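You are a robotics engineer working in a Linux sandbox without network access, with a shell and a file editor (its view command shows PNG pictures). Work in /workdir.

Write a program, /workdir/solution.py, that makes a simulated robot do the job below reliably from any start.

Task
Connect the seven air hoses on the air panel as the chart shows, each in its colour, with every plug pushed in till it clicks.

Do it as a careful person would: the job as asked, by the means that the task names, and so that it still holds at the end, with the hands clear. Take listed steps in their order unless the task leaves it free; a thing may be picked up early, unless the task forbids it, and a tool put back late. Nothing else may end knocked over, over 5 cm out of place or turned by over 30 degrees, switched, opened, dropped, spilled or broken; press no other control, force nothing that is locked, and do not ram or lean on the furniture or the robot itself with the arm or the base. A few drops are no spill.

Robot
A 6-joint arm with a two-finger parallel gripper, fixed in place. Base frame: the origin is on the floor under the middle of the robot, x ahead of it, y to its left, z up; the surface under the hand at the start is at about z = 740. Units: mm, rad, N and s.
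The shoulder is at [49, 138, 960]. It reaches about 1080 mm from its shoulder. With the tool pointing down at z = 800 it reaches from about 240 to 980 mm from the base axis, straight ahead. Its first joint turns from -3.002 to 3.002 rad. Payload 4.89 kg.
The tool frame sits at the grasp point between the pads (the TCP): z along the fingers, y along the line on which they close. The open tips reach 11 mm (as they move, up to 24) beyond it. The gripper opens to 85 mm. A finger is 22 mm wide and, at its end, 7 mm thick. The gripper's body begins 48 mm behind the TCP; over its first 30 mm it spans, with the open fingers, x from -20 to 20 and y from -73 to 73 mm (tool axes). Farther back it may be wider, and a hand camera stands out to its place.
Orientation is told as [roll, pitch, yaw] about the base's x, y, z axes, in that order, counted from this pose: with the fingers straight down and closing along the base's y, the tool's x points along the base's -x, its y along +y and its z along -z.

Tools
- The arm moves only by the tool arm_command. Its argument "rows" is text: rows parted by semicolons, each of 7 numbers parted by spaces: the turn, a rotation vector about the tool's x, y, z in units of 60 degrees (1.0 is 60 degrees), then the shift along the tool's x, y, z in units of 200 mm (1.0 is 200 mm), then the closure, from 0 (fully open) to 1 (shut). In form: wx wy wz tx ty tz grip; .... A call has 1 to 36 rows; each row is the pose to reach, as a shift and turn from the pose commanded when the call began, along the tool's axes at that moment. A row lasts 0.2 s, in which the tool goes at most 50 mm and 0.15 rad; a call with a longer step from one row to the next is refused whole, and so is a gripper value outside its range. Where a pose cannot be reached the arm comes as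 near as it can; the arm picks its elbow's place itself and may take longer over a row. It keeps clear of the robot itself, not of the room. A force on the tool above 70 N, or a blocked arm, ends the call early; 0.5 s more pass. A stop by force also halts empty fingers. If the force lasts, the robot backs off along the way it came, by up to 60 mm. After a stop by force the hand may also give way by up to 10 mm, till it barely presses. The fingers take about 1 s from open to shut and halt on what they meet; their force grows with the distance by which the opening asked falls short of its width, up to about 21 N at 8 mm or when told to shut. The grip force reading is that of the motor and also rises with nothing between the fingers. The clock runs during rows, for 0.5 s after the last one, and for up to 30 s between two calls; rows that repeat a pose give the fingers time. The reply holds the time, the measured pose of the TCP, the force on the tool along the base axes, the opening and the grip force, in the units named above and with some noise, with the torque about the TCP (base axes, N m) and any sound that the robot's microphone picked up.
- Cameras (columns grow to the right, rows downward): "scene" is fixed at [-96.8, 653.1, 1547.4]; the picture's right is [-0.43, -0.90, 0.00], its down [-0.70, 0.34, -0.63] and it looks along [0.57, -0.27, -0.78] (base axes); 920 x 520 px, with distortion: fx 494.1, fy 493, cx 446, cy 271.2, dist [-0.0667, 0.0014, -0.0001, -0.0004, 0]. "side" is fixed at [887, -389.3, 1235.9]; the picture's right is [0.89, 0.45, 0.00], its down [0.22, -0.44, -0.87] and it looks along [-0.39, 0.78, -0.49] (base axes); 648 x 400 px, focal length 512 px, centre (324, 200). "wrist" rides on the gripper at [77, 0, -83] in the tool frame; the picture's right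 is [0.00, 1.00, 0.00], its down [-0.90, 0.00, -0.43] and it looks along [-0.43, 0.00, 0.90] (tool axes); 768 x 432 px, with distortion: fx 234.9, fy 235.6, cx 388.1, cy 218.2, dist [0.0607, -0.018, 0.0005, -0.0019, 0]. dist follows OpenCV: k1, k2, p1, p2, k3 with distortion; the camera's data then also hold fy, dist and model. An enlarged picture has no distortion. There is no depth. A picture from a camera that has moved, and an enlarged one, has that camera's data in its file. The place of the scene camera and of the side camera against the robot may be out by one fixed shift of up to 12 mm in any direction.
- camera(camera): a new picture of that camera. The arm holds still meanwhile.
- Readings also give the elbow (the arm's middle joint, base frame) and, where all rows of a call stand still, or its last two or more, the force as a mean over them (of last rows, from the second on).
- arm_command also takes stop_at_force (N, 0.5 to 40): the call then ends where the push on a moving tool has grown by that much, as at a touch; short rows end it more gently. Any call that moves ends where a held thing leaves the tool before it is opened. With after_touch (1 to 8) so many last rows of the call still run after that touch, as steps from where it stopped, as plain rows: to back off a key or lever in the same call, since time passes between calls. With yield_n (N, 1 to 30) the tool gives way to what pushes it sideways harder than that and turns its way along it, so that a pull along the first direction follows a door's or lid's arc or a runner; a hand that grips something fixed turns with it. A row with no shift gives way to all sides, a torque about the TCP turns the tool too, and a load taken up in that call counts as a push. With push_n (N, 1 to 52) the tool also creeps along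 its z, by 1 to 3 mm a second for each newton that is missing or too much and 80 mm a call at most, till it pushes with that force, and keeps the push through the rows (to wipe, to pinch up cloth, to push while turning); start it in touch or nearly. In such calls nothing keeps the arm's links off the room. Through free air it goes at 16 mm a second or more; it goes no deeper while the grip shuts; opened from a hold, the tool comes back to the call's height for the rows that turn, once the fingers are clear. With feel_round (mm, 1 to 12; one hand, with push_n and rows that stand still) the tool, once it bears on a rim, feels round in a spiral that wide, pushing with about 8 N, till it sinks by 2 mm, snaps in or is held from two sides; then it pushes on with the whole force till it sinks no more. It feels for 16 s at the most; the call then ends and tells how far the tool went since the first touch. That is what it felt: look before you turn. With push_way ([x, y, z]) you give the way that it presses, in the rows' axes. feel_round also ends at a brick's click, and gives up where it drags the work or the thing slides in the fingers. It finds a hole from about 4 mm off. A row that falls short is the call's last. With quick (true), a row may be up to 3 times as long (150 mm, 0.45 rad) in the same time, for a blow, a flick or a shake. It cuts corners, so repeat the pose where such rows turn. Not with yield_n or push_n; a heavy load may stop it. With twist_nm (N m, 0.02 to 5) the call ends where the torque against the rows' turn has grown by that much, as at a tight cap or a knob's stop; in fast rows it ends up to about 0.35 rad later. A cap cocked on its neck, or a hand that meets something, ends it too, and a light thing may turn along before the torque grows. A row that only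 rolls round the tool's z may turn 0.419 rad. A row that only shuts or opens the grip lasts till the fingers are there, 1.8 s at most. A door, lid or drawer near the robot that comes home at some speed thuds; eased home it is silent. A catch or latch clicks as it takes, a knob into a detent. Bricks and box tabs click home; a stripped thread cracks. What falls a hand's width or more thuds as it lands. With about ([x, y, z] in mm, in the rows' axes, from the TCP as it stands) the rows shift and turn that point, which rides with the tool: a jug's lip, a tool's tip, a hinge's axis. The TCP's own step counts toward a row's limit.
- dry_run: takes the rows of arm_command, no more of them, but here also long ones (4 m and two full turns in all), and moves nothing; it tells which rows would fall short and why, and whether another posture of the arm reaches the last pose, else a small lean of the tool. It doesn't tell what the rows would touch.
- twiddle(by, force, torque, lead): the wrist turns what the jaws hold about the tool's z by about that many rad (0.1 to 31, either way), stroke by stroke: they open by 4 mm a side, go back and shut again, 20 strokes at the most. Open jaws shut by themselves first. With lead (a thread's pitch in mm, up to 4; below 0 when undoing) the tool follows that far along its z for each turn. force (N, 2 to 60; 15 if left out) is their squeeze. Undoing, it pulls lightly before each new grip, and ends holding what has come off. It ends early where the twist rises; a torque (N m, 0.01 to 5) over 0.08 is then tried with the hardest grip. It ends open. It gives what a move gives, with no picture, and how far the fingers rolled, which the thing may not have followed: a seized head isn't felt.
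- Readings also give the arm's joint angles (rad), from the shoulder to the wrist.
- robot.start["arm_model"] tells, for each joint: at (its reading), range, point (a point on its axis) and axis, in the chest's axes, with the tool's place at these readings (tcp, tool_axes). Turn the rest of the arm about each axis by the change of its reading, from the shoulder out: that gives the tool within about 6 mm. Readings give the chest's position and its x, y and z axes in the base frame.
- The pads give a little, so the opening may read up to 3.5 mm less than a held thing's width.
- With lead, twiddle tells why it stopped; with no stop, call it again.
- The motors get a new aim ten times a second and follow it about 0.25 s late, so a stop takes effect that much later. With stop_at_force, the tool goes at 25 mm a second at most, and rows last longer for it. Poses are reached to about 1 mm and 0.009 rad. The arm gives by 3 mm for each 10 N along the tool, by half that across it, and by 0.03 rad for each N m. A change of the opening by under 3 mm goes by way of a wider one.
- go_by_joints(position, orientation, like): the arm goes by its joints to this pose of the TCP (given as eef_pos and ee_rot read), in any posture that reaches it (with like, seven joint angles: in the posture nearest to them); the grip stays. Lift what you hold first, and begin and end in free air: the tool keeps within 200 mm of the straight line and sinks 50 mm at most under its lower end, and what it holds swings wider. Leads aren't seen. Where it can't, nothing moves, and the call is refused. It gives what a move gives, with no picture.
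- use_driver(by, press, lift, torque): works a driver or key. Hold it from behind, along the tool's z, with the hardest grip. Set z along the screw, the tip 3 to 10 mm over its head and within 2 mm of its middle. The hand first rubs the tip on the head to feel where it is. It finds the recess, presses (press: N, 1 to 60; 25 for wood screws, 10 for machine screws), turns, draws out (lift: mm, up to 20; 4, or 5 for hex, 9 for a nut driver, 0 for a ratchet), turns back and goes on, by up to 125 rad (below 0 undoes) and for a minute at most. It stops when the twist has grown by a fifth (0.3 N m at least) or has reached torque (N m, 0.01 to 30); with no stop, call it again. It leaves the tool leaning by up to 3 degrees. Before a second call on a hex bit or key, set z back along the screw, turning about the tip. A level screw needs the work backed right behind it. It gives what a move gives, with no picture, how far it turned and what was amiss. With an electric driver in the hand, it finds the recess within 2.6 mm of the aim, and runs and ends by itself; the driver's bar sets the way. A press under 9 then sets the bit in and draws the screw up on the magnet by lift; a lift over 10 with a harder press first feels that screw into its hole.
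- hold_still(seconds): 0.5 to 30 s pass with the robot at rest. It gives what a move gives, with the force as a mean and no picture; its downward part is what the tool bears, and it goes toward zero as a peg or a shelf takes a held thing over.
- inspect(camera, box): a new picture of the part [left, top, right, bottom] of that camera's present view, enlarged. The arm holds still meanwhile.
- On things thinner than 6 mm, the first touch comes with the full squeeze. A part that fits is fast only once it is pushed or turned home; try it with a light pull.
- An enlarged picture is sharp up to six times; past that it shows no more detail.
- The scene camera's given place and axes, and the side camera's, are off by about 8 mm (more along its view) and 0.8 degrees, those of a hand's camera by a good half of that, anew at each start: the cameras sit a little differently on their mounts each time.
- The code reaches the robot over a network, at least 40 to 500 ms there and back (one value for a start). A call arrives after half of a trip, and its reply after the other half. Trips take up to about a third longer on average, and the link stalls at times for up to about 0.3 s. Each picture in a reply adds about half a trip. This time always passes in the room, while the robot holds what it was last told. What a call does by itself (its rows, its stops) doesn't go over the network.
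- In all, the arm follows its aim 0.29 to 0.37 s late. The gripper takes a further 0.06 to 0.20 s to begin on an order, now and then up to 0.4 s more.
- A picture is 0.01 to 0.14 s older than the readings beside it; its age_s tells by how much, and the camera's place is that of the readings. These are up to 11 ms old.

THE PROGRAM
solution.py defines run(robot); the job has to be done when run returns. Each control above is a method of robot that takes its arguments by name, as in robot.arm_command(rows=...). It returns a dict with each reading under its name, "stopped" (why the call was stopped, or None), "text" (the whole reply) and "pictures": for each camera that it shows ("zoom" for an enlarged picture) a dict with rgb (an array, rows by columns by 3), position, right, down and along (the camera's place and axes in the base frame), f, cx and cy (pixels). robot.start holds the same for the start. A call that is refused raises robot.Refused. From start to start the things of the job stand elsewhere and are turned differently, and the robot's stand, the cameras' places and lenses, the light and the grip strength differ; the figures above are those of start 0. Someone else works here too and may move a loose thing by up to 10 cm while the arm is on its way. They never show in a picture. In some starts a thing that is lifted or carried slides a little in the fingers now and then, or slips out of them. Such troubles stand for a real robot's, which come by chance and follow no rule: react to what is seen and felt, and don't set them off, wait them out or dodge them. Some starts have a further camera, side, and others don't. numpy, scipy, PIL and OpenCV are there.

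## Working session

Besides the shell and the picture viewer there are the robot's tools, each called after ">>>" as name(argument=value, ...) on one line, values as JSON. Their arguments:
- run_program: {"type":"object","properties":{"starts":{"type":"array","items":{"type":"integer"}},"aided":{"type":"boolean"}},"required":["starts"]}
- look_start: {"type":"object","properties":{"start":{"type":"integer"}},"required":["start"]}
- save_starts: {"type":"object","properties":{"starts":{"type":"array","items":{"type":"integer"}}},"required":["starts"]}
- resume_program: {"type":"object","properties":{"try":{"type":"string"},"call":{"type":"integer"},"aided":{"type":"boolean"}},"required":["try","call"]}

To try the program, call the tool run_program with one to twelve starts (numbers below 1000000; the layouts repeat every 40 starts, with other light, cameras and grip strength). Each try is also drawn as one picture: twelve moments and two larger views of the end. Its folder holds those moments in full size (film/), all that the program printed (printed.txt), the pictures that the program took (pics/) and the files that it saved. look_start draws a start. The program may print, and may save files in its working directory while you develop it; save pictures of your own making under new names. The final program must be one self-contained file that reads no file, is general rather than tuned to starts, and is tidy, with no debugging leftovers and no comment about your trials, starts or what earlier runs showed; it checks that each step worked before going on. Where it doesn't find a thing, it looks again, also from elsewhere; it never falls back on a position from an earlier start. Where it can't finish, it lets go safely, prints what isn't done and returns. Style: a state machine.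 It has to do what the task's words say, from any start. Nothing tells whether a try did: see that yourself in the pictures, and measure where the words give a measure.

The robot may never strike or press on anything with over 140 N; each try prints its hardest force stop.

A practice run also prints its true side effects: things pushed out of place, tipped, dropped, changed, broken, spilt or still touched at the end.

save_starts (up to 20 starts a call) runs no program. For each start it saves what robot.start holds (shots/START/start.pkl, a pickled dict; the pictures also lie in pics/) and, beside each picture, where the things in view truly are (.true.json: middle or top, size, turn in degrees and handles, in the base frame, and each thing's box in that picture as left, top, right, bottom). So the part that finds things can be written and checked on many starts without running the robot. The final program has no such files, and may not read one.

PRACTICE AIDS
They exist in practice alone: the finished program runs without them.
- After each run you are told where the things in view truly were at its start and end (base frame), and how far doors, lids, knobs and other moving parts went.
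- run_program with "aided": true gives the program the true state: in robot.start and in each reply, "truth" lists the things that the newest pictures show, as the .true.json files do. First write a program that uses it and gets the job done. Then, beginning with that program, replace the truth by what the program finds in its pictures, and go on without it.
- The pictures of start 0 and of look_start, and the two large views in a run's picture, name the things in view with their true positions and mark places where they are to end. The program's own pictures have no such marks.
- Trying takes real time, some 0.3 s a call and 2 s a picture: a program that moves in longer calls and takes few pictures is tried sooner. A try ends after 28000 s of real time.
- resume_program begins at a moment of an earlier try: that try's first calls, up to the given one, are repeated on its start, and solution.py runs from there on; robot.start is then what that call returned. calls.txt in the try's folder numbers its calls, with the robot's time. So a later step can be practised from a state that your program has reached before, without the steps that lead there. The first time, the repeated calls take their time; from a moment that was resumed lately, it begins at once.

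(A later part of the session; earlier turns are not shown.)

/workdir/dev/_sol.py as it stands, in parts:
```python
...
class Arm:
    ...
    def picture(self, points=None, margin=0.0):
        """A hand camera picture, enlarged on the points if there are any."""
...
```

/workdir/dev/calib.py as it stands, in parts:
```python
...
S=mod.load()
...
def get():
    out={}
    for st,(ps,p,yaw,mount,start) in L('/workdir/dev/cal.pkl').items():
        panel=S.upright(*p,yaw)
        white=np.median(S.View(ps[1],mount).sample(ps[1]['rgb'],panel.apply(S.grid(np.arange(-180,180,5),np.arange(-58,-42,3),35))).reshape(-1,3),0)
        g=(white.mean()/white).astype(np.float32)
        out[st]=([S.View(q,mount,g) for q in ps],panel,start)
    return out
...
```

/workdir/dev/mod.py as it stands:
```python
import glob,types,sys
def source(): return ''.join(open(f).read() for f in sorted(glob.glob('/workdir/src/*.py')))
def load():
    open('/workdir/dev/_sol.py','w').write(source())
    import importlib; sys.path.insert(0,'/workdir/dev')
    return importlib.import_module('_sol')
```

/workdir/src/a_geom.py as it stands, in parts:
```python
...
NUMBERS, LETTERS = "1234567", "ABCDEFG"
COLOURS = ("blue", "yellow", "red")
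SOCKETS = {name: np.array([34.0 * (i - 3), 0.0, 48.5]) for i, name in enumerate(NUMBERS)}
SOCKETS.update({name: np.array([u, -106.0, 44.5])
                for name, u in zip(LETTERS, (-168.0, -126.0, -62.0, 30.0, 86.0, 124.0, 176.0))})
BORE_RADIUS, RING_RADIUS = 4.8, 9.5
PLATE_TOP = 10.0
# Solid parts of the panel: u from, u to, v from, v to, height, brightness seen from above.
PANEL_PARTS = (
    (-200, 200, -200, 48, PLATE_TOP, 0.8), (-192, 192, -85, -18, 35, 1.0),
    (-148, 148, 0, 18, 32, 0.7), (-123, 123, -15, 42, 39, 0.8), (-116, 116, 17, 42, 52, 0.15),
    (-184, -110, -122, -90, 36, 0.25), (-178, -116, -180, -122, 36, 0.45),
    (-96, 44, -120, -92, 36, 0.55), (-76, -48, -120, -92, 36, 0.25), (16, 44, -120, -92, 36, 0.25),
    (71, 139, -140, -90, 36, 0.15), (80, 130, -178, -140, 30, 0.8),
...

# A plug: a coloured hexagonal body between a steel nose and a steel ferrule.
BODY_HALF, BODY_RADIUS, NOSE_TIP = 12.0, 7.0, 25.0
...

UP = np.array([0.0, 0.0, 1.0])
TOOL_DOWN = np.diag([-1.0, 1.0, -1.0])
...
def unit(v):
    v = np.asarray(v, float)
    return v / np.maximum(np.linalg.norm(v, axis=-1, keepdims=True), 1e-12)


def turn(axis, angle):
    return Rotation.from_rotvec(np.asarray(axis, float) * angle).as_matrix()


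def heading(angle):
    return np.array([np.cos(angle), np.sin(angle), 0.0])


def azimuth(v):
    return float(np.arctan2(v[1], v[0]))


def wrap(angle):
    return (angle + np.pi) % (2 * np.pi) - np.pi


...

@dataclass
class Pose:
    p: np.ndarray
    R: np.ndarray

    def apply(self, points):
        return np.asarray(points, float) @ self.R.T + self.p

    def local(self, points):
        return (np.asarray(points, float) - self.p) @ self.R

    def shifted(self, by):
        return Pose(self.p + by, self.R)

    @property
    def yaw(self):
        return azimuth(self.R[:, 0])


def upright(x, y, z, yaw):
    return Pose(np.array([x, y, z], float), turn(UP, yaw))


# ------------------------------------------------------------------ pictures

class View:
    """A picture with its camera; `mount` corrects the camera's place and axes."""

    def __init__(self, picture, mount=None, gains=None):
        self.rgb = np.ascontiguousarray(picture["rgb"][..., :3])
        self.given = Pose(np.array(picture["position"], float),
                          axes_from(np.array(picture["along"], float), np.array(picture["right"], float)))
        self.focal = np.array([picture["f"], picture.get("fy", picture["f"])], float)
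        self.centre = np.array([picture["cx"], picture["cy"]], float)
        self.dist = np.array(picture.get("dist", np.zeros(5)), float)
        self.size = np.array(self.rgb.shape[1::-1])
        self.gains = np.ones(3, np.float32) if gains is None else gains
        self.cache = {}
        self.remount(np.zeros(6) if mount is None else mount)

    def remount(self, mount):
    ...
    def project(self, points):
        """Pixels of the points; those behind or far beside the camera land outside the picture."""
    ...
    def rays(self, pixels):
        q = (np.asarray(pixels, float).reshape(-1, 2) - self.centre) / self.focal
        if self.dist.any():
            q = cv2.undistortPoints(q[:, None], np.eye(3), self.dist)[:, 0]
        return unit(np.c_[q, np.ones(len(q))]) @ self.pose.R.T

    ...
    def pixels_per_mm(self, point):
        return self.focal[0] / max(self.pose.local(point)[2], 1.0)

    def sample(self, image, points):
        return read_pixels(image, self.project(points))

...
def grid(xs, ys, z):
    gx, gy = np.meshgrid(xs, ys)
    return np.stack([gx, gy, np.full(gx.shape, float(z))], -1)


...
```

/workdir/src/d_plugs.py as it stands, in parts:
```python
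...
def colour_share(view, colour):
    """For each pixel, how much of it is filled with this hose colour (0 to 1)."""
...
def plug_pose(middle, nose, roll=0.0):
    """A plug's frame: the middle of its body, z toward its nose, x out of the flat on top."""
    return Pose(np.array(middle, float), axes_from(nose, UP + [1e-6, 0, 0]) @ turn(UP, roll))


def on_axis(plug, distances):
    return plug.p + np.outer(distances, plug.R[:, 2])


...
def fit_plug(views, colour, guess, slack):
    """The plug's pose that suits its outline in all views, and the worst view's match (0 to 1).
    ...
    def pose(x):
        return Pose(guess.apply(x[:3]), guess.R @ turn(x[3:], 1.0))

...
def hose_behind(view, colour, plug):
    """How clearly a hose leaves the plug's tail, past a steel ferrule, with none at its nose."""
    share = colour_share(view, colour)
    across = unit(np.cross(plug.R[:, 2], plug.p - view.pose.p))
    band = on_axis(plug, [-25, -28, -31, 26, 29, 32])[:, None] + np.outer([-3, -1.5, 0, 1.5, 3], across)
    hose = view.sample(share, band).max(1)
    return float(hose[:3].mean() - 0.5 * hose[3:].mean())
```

```bash
cd /workdir && python3 - <<'EOF'
s=open('src/a_geom.py').read()
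a=s.index('# A plug: a coloured'); b=s.index('UP = np.array')
s=s[:a]+'''# A plug: a coloured hexagonal body between a steel nose and a steel ferrule, measured along its axis.
BODY_HALF, BODY_RADIUS, NOSE_TIP, FERRULE_END = 12.0, 7.0, 25.0, 22.0
PLUG_CORNERS = np.array([[radius * np.cos(a), radius * np.sin(a), side * along] for side in (-1, 1)
                         for radius, along in ((7.9, 11.1), (7.2, 11.8)) for a in np.radians(range(30, 390, 60))])
PLUG_ENDS = np.array([(16, 4.3), (19, 4.3), (22, 4.3), (-18, 5.8), (-22, 4.5), (-26, 4), (-31, 4)], float)
HOSE_LENGTH = 300.0
# The chart: a leaning board with a row of colour tiles and lines between two rows of nodes.
CHART_LEAN, CHART_HALF_WIDTH, CHART_HEIGHT, CHART_DEPTH = np.radians(30), 212.0, 303.0, 230.0
TILE_MIDDLES, TILE_HALF, TILE_ROW = 58.0 * np.arange(-3, 4), 27.0, 36.0
NUMBER_ROW, LETTER_ROW = 218.0, 124.0

'''+s[b:]
s=s.replace('0.0, 48.5]','0.0, 49.3]').replace('-106.0, 44.5]','-106.0, 45.3]')
s=s.replace('PLATE_TOP = 10.0','PLATE_TOP, BENCH_FRONT = 10.0, -290.0')
open('src/a_geom.py','w').write(s)
s=open('src/d_plugs.py').read()
s=s.replace('STEEL','PLUG_ENDS')
s+='''

@dataclass
class Sighting:
    """A loose plug seen in a picture; `paired` if its hose visibly ends in another loose plug."""
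    plug: Pose
    view: View
    match: float
    paired: bool = False


def guess_plug(view, colour, pixel, room):
    """Rough poses, lying flat and standing on its nose, of a plug whose body shows at this pixel."""
    share, ray = colour_share(view, colour), view.rays(pixel)[0]
    body = np.array([(y, s) for y in (-5, 0, 5) for s in (-9, -4, 4, 9)], float)
    bare = np.array([(y, s) for y in (-11, 11) for s in (-9, 0, 9)] + [(0, 19), (0, 24), (0, -18)], float)
    guesses = []
    for pitch in (0.0, 0.6):
        middle = room.resting_place(view.pose.p, ray, BODY_RADIUS + 20 * np.sin(pitch))
        scored = []
        for yaw in np.radians(range(0, 360, 10)):
            plug = plug_pose(middle, heading(yaw) * np.cos(pitch) - UP * np.sin(pitch))
            axes = np.array([unit(np.cross(plug.R[:, 2], ray)), plug.R[:, 2]])
            score = view.sample(share, middle + body @ axes).mean() - view.sample(share, middle + bare @ axes).mean()
            scored.append((score + 0.5 * hose_behind(view, colour, plug), yaw, plug))
        guesses.append(max(scored)[2])
    return guesses


def loose_plugs(view, colour, room):
    """All plugs of this colour that lie loose in the picture."""
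    mask = (colour_share(view, colour) > 0.5).astype(np.uint8)
    depth = cv2.GaussianBlur(cv2.distanceTransform(mask, cv2.DIST_L2, 5), (0, 0), 1.5)
    peaks = np.argwhere((depth >= cv2.dilate(depth, np.ones((5, 5), np.uint8))) & (depth > 1.5))[:, ::-1]
    fixed = room.panel.apply([place + UP * (BODY_HALF if name in room.plugged else -3)
                              for name, place in SOCKETS.items()])
    tried, found = list(view.project(fixed)), []
    for pixel in sorted(peaks, key=lambda p: -depth[p[1], p[0]]):
        ray = view.rays(pixel)[0]
        if ray[2] > -0.25:
            continue
        middle = room.resting_place(view.pose.p, ray, BODY_RADIUS)
        scale = view.pixels_per_mm(middle)
        if (not 4 < depth[pixel[1], pixel[0]] / scale < 12 or room.chart_distance(middle[None])[0] < 0
                or np.linalg.norm(np.array(tried) - pixel, axis=1).min() < 11 * scale):
            continue
        tried.append(pixel)
        fits = [fit_plug([view], colour, guess, np.array([4, 8, 8, 0.5, 0.12, 0.15]))
                for guess in guess_plug(view, colour, pixel, room)]
        flat, raised = (match + 0.2 * hose_behind(view, colour, plug) for plug, match in fits)
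        plug, match = fits[1 if raised > flat + 0.02 else 0]
        if match > 0.55 and hose_behind(view, colour, plug) > 0.3:
            found.append(Sighting(plug, view, match))
    pieces = cv2.connectedComponents(cv2.dilate(mask, np.ones((3, 3), np.uint8)))[1]
    tails = [np.clip(view.project(on_axis(seen.plug, [-28])[0]), 0, view.size - 1).astype(int) for seen in found]
    hoses = [pieces[row, column] for column, row in tails]
    for seen, hose in zip(found, hoses):
        seen.paired = hose > 0 and hoses.count(hose) == 2
    return found


# ------------------------------------------------------------------ the chart

def chart_face(chart):
    """The board's own frame: x to the right from the middle of its foot, y up its face."""
    return Pose(chart.p, chart.R @ turn([1, 0, 0], np.pi / 2 - CHART_LEAN))


def find_chart(view, panel):
    """Where the chart stands behind the panel, found by its row of tiles, or None."""
    colourful = np.minimum(sum(colour_share(view, colour) for colour in COLOURS), 1)
    scale = view.pixels_per_mm(panel.apply([0, 150, 30]))
    edge = TILE_MIDDLES[-1] + TILE_HALF

    def marks(xs, ys):
        return chart_face(upright(0, 0, 0, 0)).apply(grid(xs, ys, 0).reshape(-1, 3))

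    def search(image, inner, outer, around, reach, step, turns):
        shifts = around + grid(*[np.arange(-r, r + step / 2, step) for r in reach], 0).reshape(-1, 3) @ panel.R.T
        best = []
        for yaw in turns:
            inside, beside = (view.sample(image, shifts[:, None] + points @ turn(UP, yaw).T).mean(1)
                              for points in (inner, outer))
            best.append(((inside - beside).max(), yaw, upright(*shifts[(inside - beside).argmax()], yaw)))
        return max(best)

    rim = [TILE_ROW - TILE_HALF + 3, TILE_ROW + TILE_HALF - 3]
    inner = np.r_[marks(TILE_MIDDLES, rim), marks(np.r_[TILE_MIDDLES - 24, TILE_MIDDLES + 24], [TILE_ROW])]
    outer = np.r_[marks(TILE_MIDDLES[::2], [-10, 82]), marks([-edge - 18, edge + 18], [20, 36, 52])]
    _, yaw, chart = search(cv2.GaussianBlur(colourful, (0, 0), 6 * scale), inner, outer, panel.apply([0, 220, 0]),
                           (400, 180), 12, panel.yaw + np.radians(np.arange(-45, 46, 3)))
    outer = np.r_[marks(TILE_MIDDLES, [rim[0] - 6, rim[1] + 6]), marks([-edge - 3, edge + 3], [20, 36, 52]),
                  marks(TILE_MIDDLES[1:] - 29, [TILE_ROW])]
    for reach, step, blur in ((20, 2.0, 2.0), (3, 0.5, 1.2)):
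        score, yaw, chart = search(cv2.GaussianBlur(colourful, (0, 0), blur * scale), inner, outer, chart.p,
                                   (reach, reach), step, yaw + np.arange(-10, 11) * step / 300)
    return chart if score > 0.3 else None


def read_links(view, chart):
    """The chart's (number, letter, colour) for each hose, or None if it can't be read for sure."""
    face, links = chart_face(chart), []
    for number, middle in zip(NUMBERS, TILE_MIDDLES):
        tile = face.apply(grid(middle + np.arange(-20, 21, 4), TILE_ROW + np.arange(-20, 21, 4), 0))
        colour = max(COLOURS, key=lambda c: view.sample(colour_share(view, c), tile).mean())
        drawn = []
        for letter in LETTERS:
            line = np.linspace([SOCKETS[number][0], NUMBER_ROW, 0], [SOCKETS[letter][0], LETTER_ROW, 0], 40)[3:-3]
            band = face.apply(line[:, None] + np.outer([-2, 0, 2], unit(np.cross(line[1] - line[0], UP))))
            drawn.append(view.sample(colour_share(view, colour), band).max(1).mean())
        second, first = np.sort(drawn)[-2:]
        if first < 0.55 or second > first - 0.12:
            return None
        links.append((number, LETTERS[int(np.argmax(drawn))], colour))
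    return links if len({letter for _, letter, _ in links}) == len(LETTERS) else None
'''
open('src/d_plugs.py','w').write(s)
EOF
cat > src/e_room.py <<'EOF'


# ------------------------------------------------------------------ keeping clear of things

class Room:
    """The bench, the panel, the chart and the hoses plugged in so far."""

    def __init__(self, panel):
        self.panel, self.chart = panel, None
        self.plugged = {}
        self.rebuild([])

    def rebuild(self, joined):
        """Takes in the plugs that are seated and the hoses that arch between the `joined` sockets."""
        parts = [part[:5] for part in PANEL_PARTS]
        for name, (u, v, top) in SOCKETS.items():
            parts.append((u - RING_RADIUS, u + RING_RADIUS, v - RING_RADIUS, v + RING_RADIUS, top))
            if name in self.plugged:
                parts.append((u - 7.5, u + 7.5, v - 7.5, v + 7.5, top + BODY_HALF + FERRULE_END))
        self.boxes = np.array(parts, float)
        t = np.linspace(0, 1, 31)[:, None]
        hoses = [np.full((1, 3), 1e5)]
        for a, b in ((self.outlet(first), self.outlet(second)) for first, second in joined):
            rise = np.sqrt(HOSE_LENGTH ** 2 - ((b - a) ** 2).sum()) * 0.42
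            hoses.append(a + (b - a) * t * t * (3 - 2 * t) + UP * rise * 4 * t * (1 - t))
        self.hoses = cKDTree(np.concatenate(hoses))

    def socket(self, name):
        return self.panel.apply(SOCKETS[name])

    def outlet(self, name):
        """Where the hose leaves a plug seated in this socket."""
        return self.socket(name) + UP * (BODY_HALF + FERRULE_END)

    def beside_boxes(self, points):
        u, v, z = self.panel.local(points).T[:, :, None]
        u0, u1, v0, v1, top = self.boxes.T
        return np.maximum(u0 - u, u - u1), np.maximum(v0 - v, v - v1), z - top

    def surface(self, points):
        """The height of whatever is under the points."""
        du, dv, _ = self.beside_boxes(np.reshape(points, (-1, 3)))
        return self.panel.p[2] + np.where((du < 0) & (dv < 0), self.boxes[:, 4], 0).max(1)

    def resting_place(self, origin, ray, height):
        """Where the ray comes down to this height above the panel or the bench."""
        places = origin + np.outer((self.panel.p[2] + height + np.arange(54, -1, -1) - origin[2]) / ray[2], ray)
        return places[np.argmax(places[:, 2] - height <= self.surface(places) + 1e-6)]

    def chart_distance(self, points):
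        if self.chart is None:
            return np.full(len(points), np.inf)
        x, y, z = self.chart.local(points).T
        return np.max([np.abs(x) - CHART_HALF_WIDTH, y - CHART_DEPTH, z - CHART_HEIGHT * np.cos(CHART_LEAN),
                       z * np.sin(CHART_LEAN) - y * np.cos(CHART_LEAN)], axis=0)

    def clearances(self, spheres):
        """Each sphere's distance from anything solid, and from the arching hoses."""
        points, radii = spheres[:, :3], spheres[:, 3]
        solid = np.minimum(points[:, 2] - self.panel.p[2], self.chart_distance(points))
        low = solid - radii < 150
        if low.any():
            gaps = np.array(self.beside_boxes(points[low]))
            boxes = np.linalg.norm(np.maximum(gaps, 0), axis=0) + np.minimum(gaps.max(0), 0)
            solid[low] = np.minimum(solid[low], boxes.min(1))
        return solid - radii, np.minimum(self.hoses.query(points)[0] - radii - 2.5, 1e3)
EOF
cat > /tmp/a.py <<'EOF'
import sys; sys.path.insert(0,'/workdir/dev')
from calib import *
D=get()
for st,(V,panel,start) in D.items():
    room=S.Room(panel)
    for name,v in (('scene',S.View(start['pictures']['scene'])),('w0',V[0]),('full',V[-3]),('zoom',V[-2])):
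        t=time.time(); c=S.find_chart(v,panel)
        if c is None: print(st,name,None); continue
        l=S.read_links(v,c)
        print(st,name,panel.local(c.p),round(np.degrees(S.wrap(c.yaw-panel.yaw)),1),l and ' '.join(a+b+c[0] for a,b,c in l),round(time.time()-t,1))
        room.chart=c
    for v in (V[-1],V[-4]):
      for col in S.COLOURS:
        t=time.time(); f=S.loose_plugs(v,col,room)
        print('  ',col,round(time.time()-t,1),' '.join('(%.0f %.0f %.1f y%.0f p%.0f m%.2f %d)'%(*panel.local(s.plug.p),np.degrees(S.wrap(S.azimuth(s.plug.R[:,2])-panel.yaw)),np.degrees(np.arcsin(s.plug.R[2,2])),s.match,s.paired) for s in f))
EOF
python3 dev/calib.py; python3 /tmp/a.py
```

```text
0 scene [127. 101.   0.] -6.7 None 0.2
0 w0 [114.  99.   0.] -5.4 None 0.2
0 full [113.5  98.5   0. ] -5.3 1Db 2Cy 3Ab 4By 5Fy 6Eb 7Gr 0.2
0 zoom [113.  99.   0.] -5.3 1Db 2Cy 3Ab 4By 5Fy 6Eb 7Gr 0.2
   blue 0.1 (-284 -57 1.7 y38 p14 m0.95 0) (-311 -23 0.2 y39 p15 m0.96 0)
   yellow 0.2 (-325 -198 7.2 y19 p-0 m1.00 0) (-224 159 19.7 y54 p-34 m0.90 0)
   red 0.1 (-271 -143 -1.5 y28 p7 m0.99 0) (-308 -110 -3.3 y19 p3 m1.00 0)
   blue 0.2 (266 -194 3.6 y178 p-5 m1.00 1) (264 -237 7.1 y177 p2 m1.00 1) (296 -2 4.4 y172 p-3 m1.00 1) (303 43 2.3 y169 p-3 m1.00 1)
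   yellow 0.2 (287 -97 -1.8 y-167 p3 m1.00 1) (277 -53 -3.1 y-166 p3 m1.00 1) (133 24 5.9 y106 p-56 m0.82 0) (172 408 5.9 y119 p0 m0.75 0)
   red 0.0 
24 scene [-122.5  143.     0. ] 5.7 None 0.2
24 w0 [-109.   145.5    0. ] 5.7 None 0.2
24 full [-109.5  144.     0. ] 5.7 1Db 2Cy 3Ab 4By 5Fy 6Eb 7Gr 0.2
24 zoom [-52.5 150.5   0. ] 5.4 None 0.2
   blue 0.2 (-254 -53 -1.6 y-2 p12 m0.94 1) (-255 -9 1.5 y-4 p13 m0.99 1) (-298 152 19.5 y118 p-47 m0.56 0)
   yellow 0.3 (-256 -227 6.3 y10 p11 m0.97 1) (-258 -185 0.3 y9 p11 m0.96 1) (-307 39 6.6 y-10 p2 m1.00 1) (-300 85 2.6 y-9 p1 m1.00 1)
   red 0.1 (-263 -133 3.0 y7 p12 m0.91 1) (-266 -88 -2.6 y5 p12 m0.96 1)
   blue 0.0 
   yellow 0.2 (-264 -230 1.9 y6 p5 m0.92 0) (-272 -186 -0.9 y6 p3 m0.88 0)
   red 0.1 (-273 -134 0.7 y5 p3 m0.88 0)
9 scene [  9.5 161.    0. ] -9.3 1Db 2Cy 3Ab 4By 5Fy 6Eb 7Gr 0.2
9 w0 [ 17.  161.5   0. ] -10.0 None 0.2
9 full [ 15.5 161.    0. ] -9.8 1Db 2Cy 3Ab 4By 5Fy 6Eb 7Gr 0.2
9 zoom [ 15.  161.5   0. ] -9.7 1Db 2Cy 3Ab 4By 5Fy 6Eb 7Gr 0.2
   blue 0.1 (-302 -63 2.1 y-14 p-2 m1.00 1) (-291 -19 0.9 y-14 p-3 m1.00 1)
   yellow 0.2 (-285 -203 0.1 y20 p1 m1.00 0) (-259 90 6.1 y-5 p11 m0.91 1) (-257 47 3.6 y-4 p12 m0.91 1)
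   red 0.1 (-247 -155 -0.0 y19 p13 m0.93 1) (-259 -112 -1.1 y17 p13 m0.94 1)
   blue 0.2 (238 -215 6.4 y164 p0 m1.00 1) (250 -173 2.9 y165 p-3 m1.00 1) (276 2 0.5 y-148 p-11 m1.00 1) (249 35 5.4 y-150 p-12 m1.00 1)
   yellow 0.1 (300 -117 -1.7 y159 p6 m1.00 1) (317 -77 1.8 y156 p-5 m1.00 1)
   red 0.1 
28 scene [-65.5 145.    0. ] 12.2 None 0.2
28 w0 [  8.5 161.    0. ] 11.5 None 0.2
28 full [-49.5 148.    0. ] 11.7 1Db 2Cy 3Ab 4By 5Fy 6Eb 7Gr 0.2
28 zoom [-50.5 149.    0. ] 11.6 1Db 2Cy 3Ab 4By 5Fy 6Eb 7Gr 0.2
   blue 0.1 (-282 -65 2.1 y-9 p5 m1.00 1) (-275 -20 0.1 y-9 p5 m1.00 1)
   yellow 0.3 (-310 -230 24.7 y-42 p-30 m0.98 1) (-284 -200 3.5 y-37 p14 m0.64 1) (-251 14 6.5 y-2 p14 m0.93 1) (-253 62 0.2 y-3 p13 m1.00 1)
   red 0.1 (-247 -148 -2.3 y1 p15 m0.88 0) (-247 -103 -3.0 y-1 p15 m0.93 0)
   blue 0.2 (250 -208 7.6 y149 p0 m0.97 0) (203 117 9.4 y141 p-17 m1.00 1) (223 159 6.8 y141 p-14 m0.96 1)
   yellow 0.2 (283 -105 4.0 y164 p1 m1.00 1) (295 -62 3.2 y164 p1 m1.00 1)
   red 0.0 
8 scene [-72.  138.5   0. ] 6.6 None 0.2
8 w0 [-48.5 121.    0. ] 6.4 1Db 2Cy 3Ab 4By 5Fy 6Eb 7Gr 0.2
8 full [-49.5 119.5   0. ] 6.4 None 0.2
8 zoom [-50.  120.5   0. ] 6.4 1Db 2Cy 3Ab 4By 5Fy 6Eb 7Gr 0.2
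   blue 0.1 (-262 -65 2.3 y2 p13 m0.96 1) (-265 -21 1.7 y2 p12 m0.97 1)
   yellow 0.2 (-277 -226 31.0 y-25 p-31 m0.94 0) (-260 -192 4.6 y-16 p-7 m0.89 0) (-272 17 6.6 y-2 p10 m0.96 1) (-273 62 4.5 y-3 p9 m0.99 1)
   red 0.1 (-286 -146 5.5 y-4 p9 m0.93 1) (-281 -102 -3.7 y-6 p7 m0.98 1)
   blue 0.1 (267 -207 9.6 y162 p-2 m0.97 0) (273 -17 6.3 y162 p7 m1.00 1) (289 27 2.6 y162 p5 m1.00 1)
   yellow 0.1 (299 -121 3.4 y168 p-1 m1.00 1) (308 -77 1.8 y168 p-1 m1.00 1)
   red 0.0 
35 scene [133.5 125.    0. ] -7.6 None 0.2
35 w0 [104.5 131.    0. ] -7.0 None 0.2
35 full [104.  130.5   0. ] -6.9 1Db 2Cy 3Ab 4By 5Fy 6Eb 7Gr 0.2
35 zoom [103.5 131.    0. ] -6.9 1Db 2Cy 3Ab 4By 5Fy 6Eb 7Gr 0.2
   blue 0.1 (-262 -64 -2.2 y-10 p7 m1.00 1) (-255 -21 0.5 y-12 p8 m1.00 1)
   yellow 0.3 (-273 -215 1.2 y-8 p12 m0.93 1) (-283 -258 3.1 y-8 p12 m1.00 1) (-243 127 6.0 y-8 p9 m0.94 1) (-242 173 6.1 y10 p-12 m0.96 1)
   red 0.1 (-313 -164 -5.3 y-11 p-2 m1.00 1) (-304 -120 -7.9 y-11 p-3 m1.00 1)
   blue 0.1 
   yellow 0.2 (-300 -260 0.0 y3 p18 m0.83 0) (-282 -213 5.2 y2 p19 m0.76 0)
   red 0.1 
```

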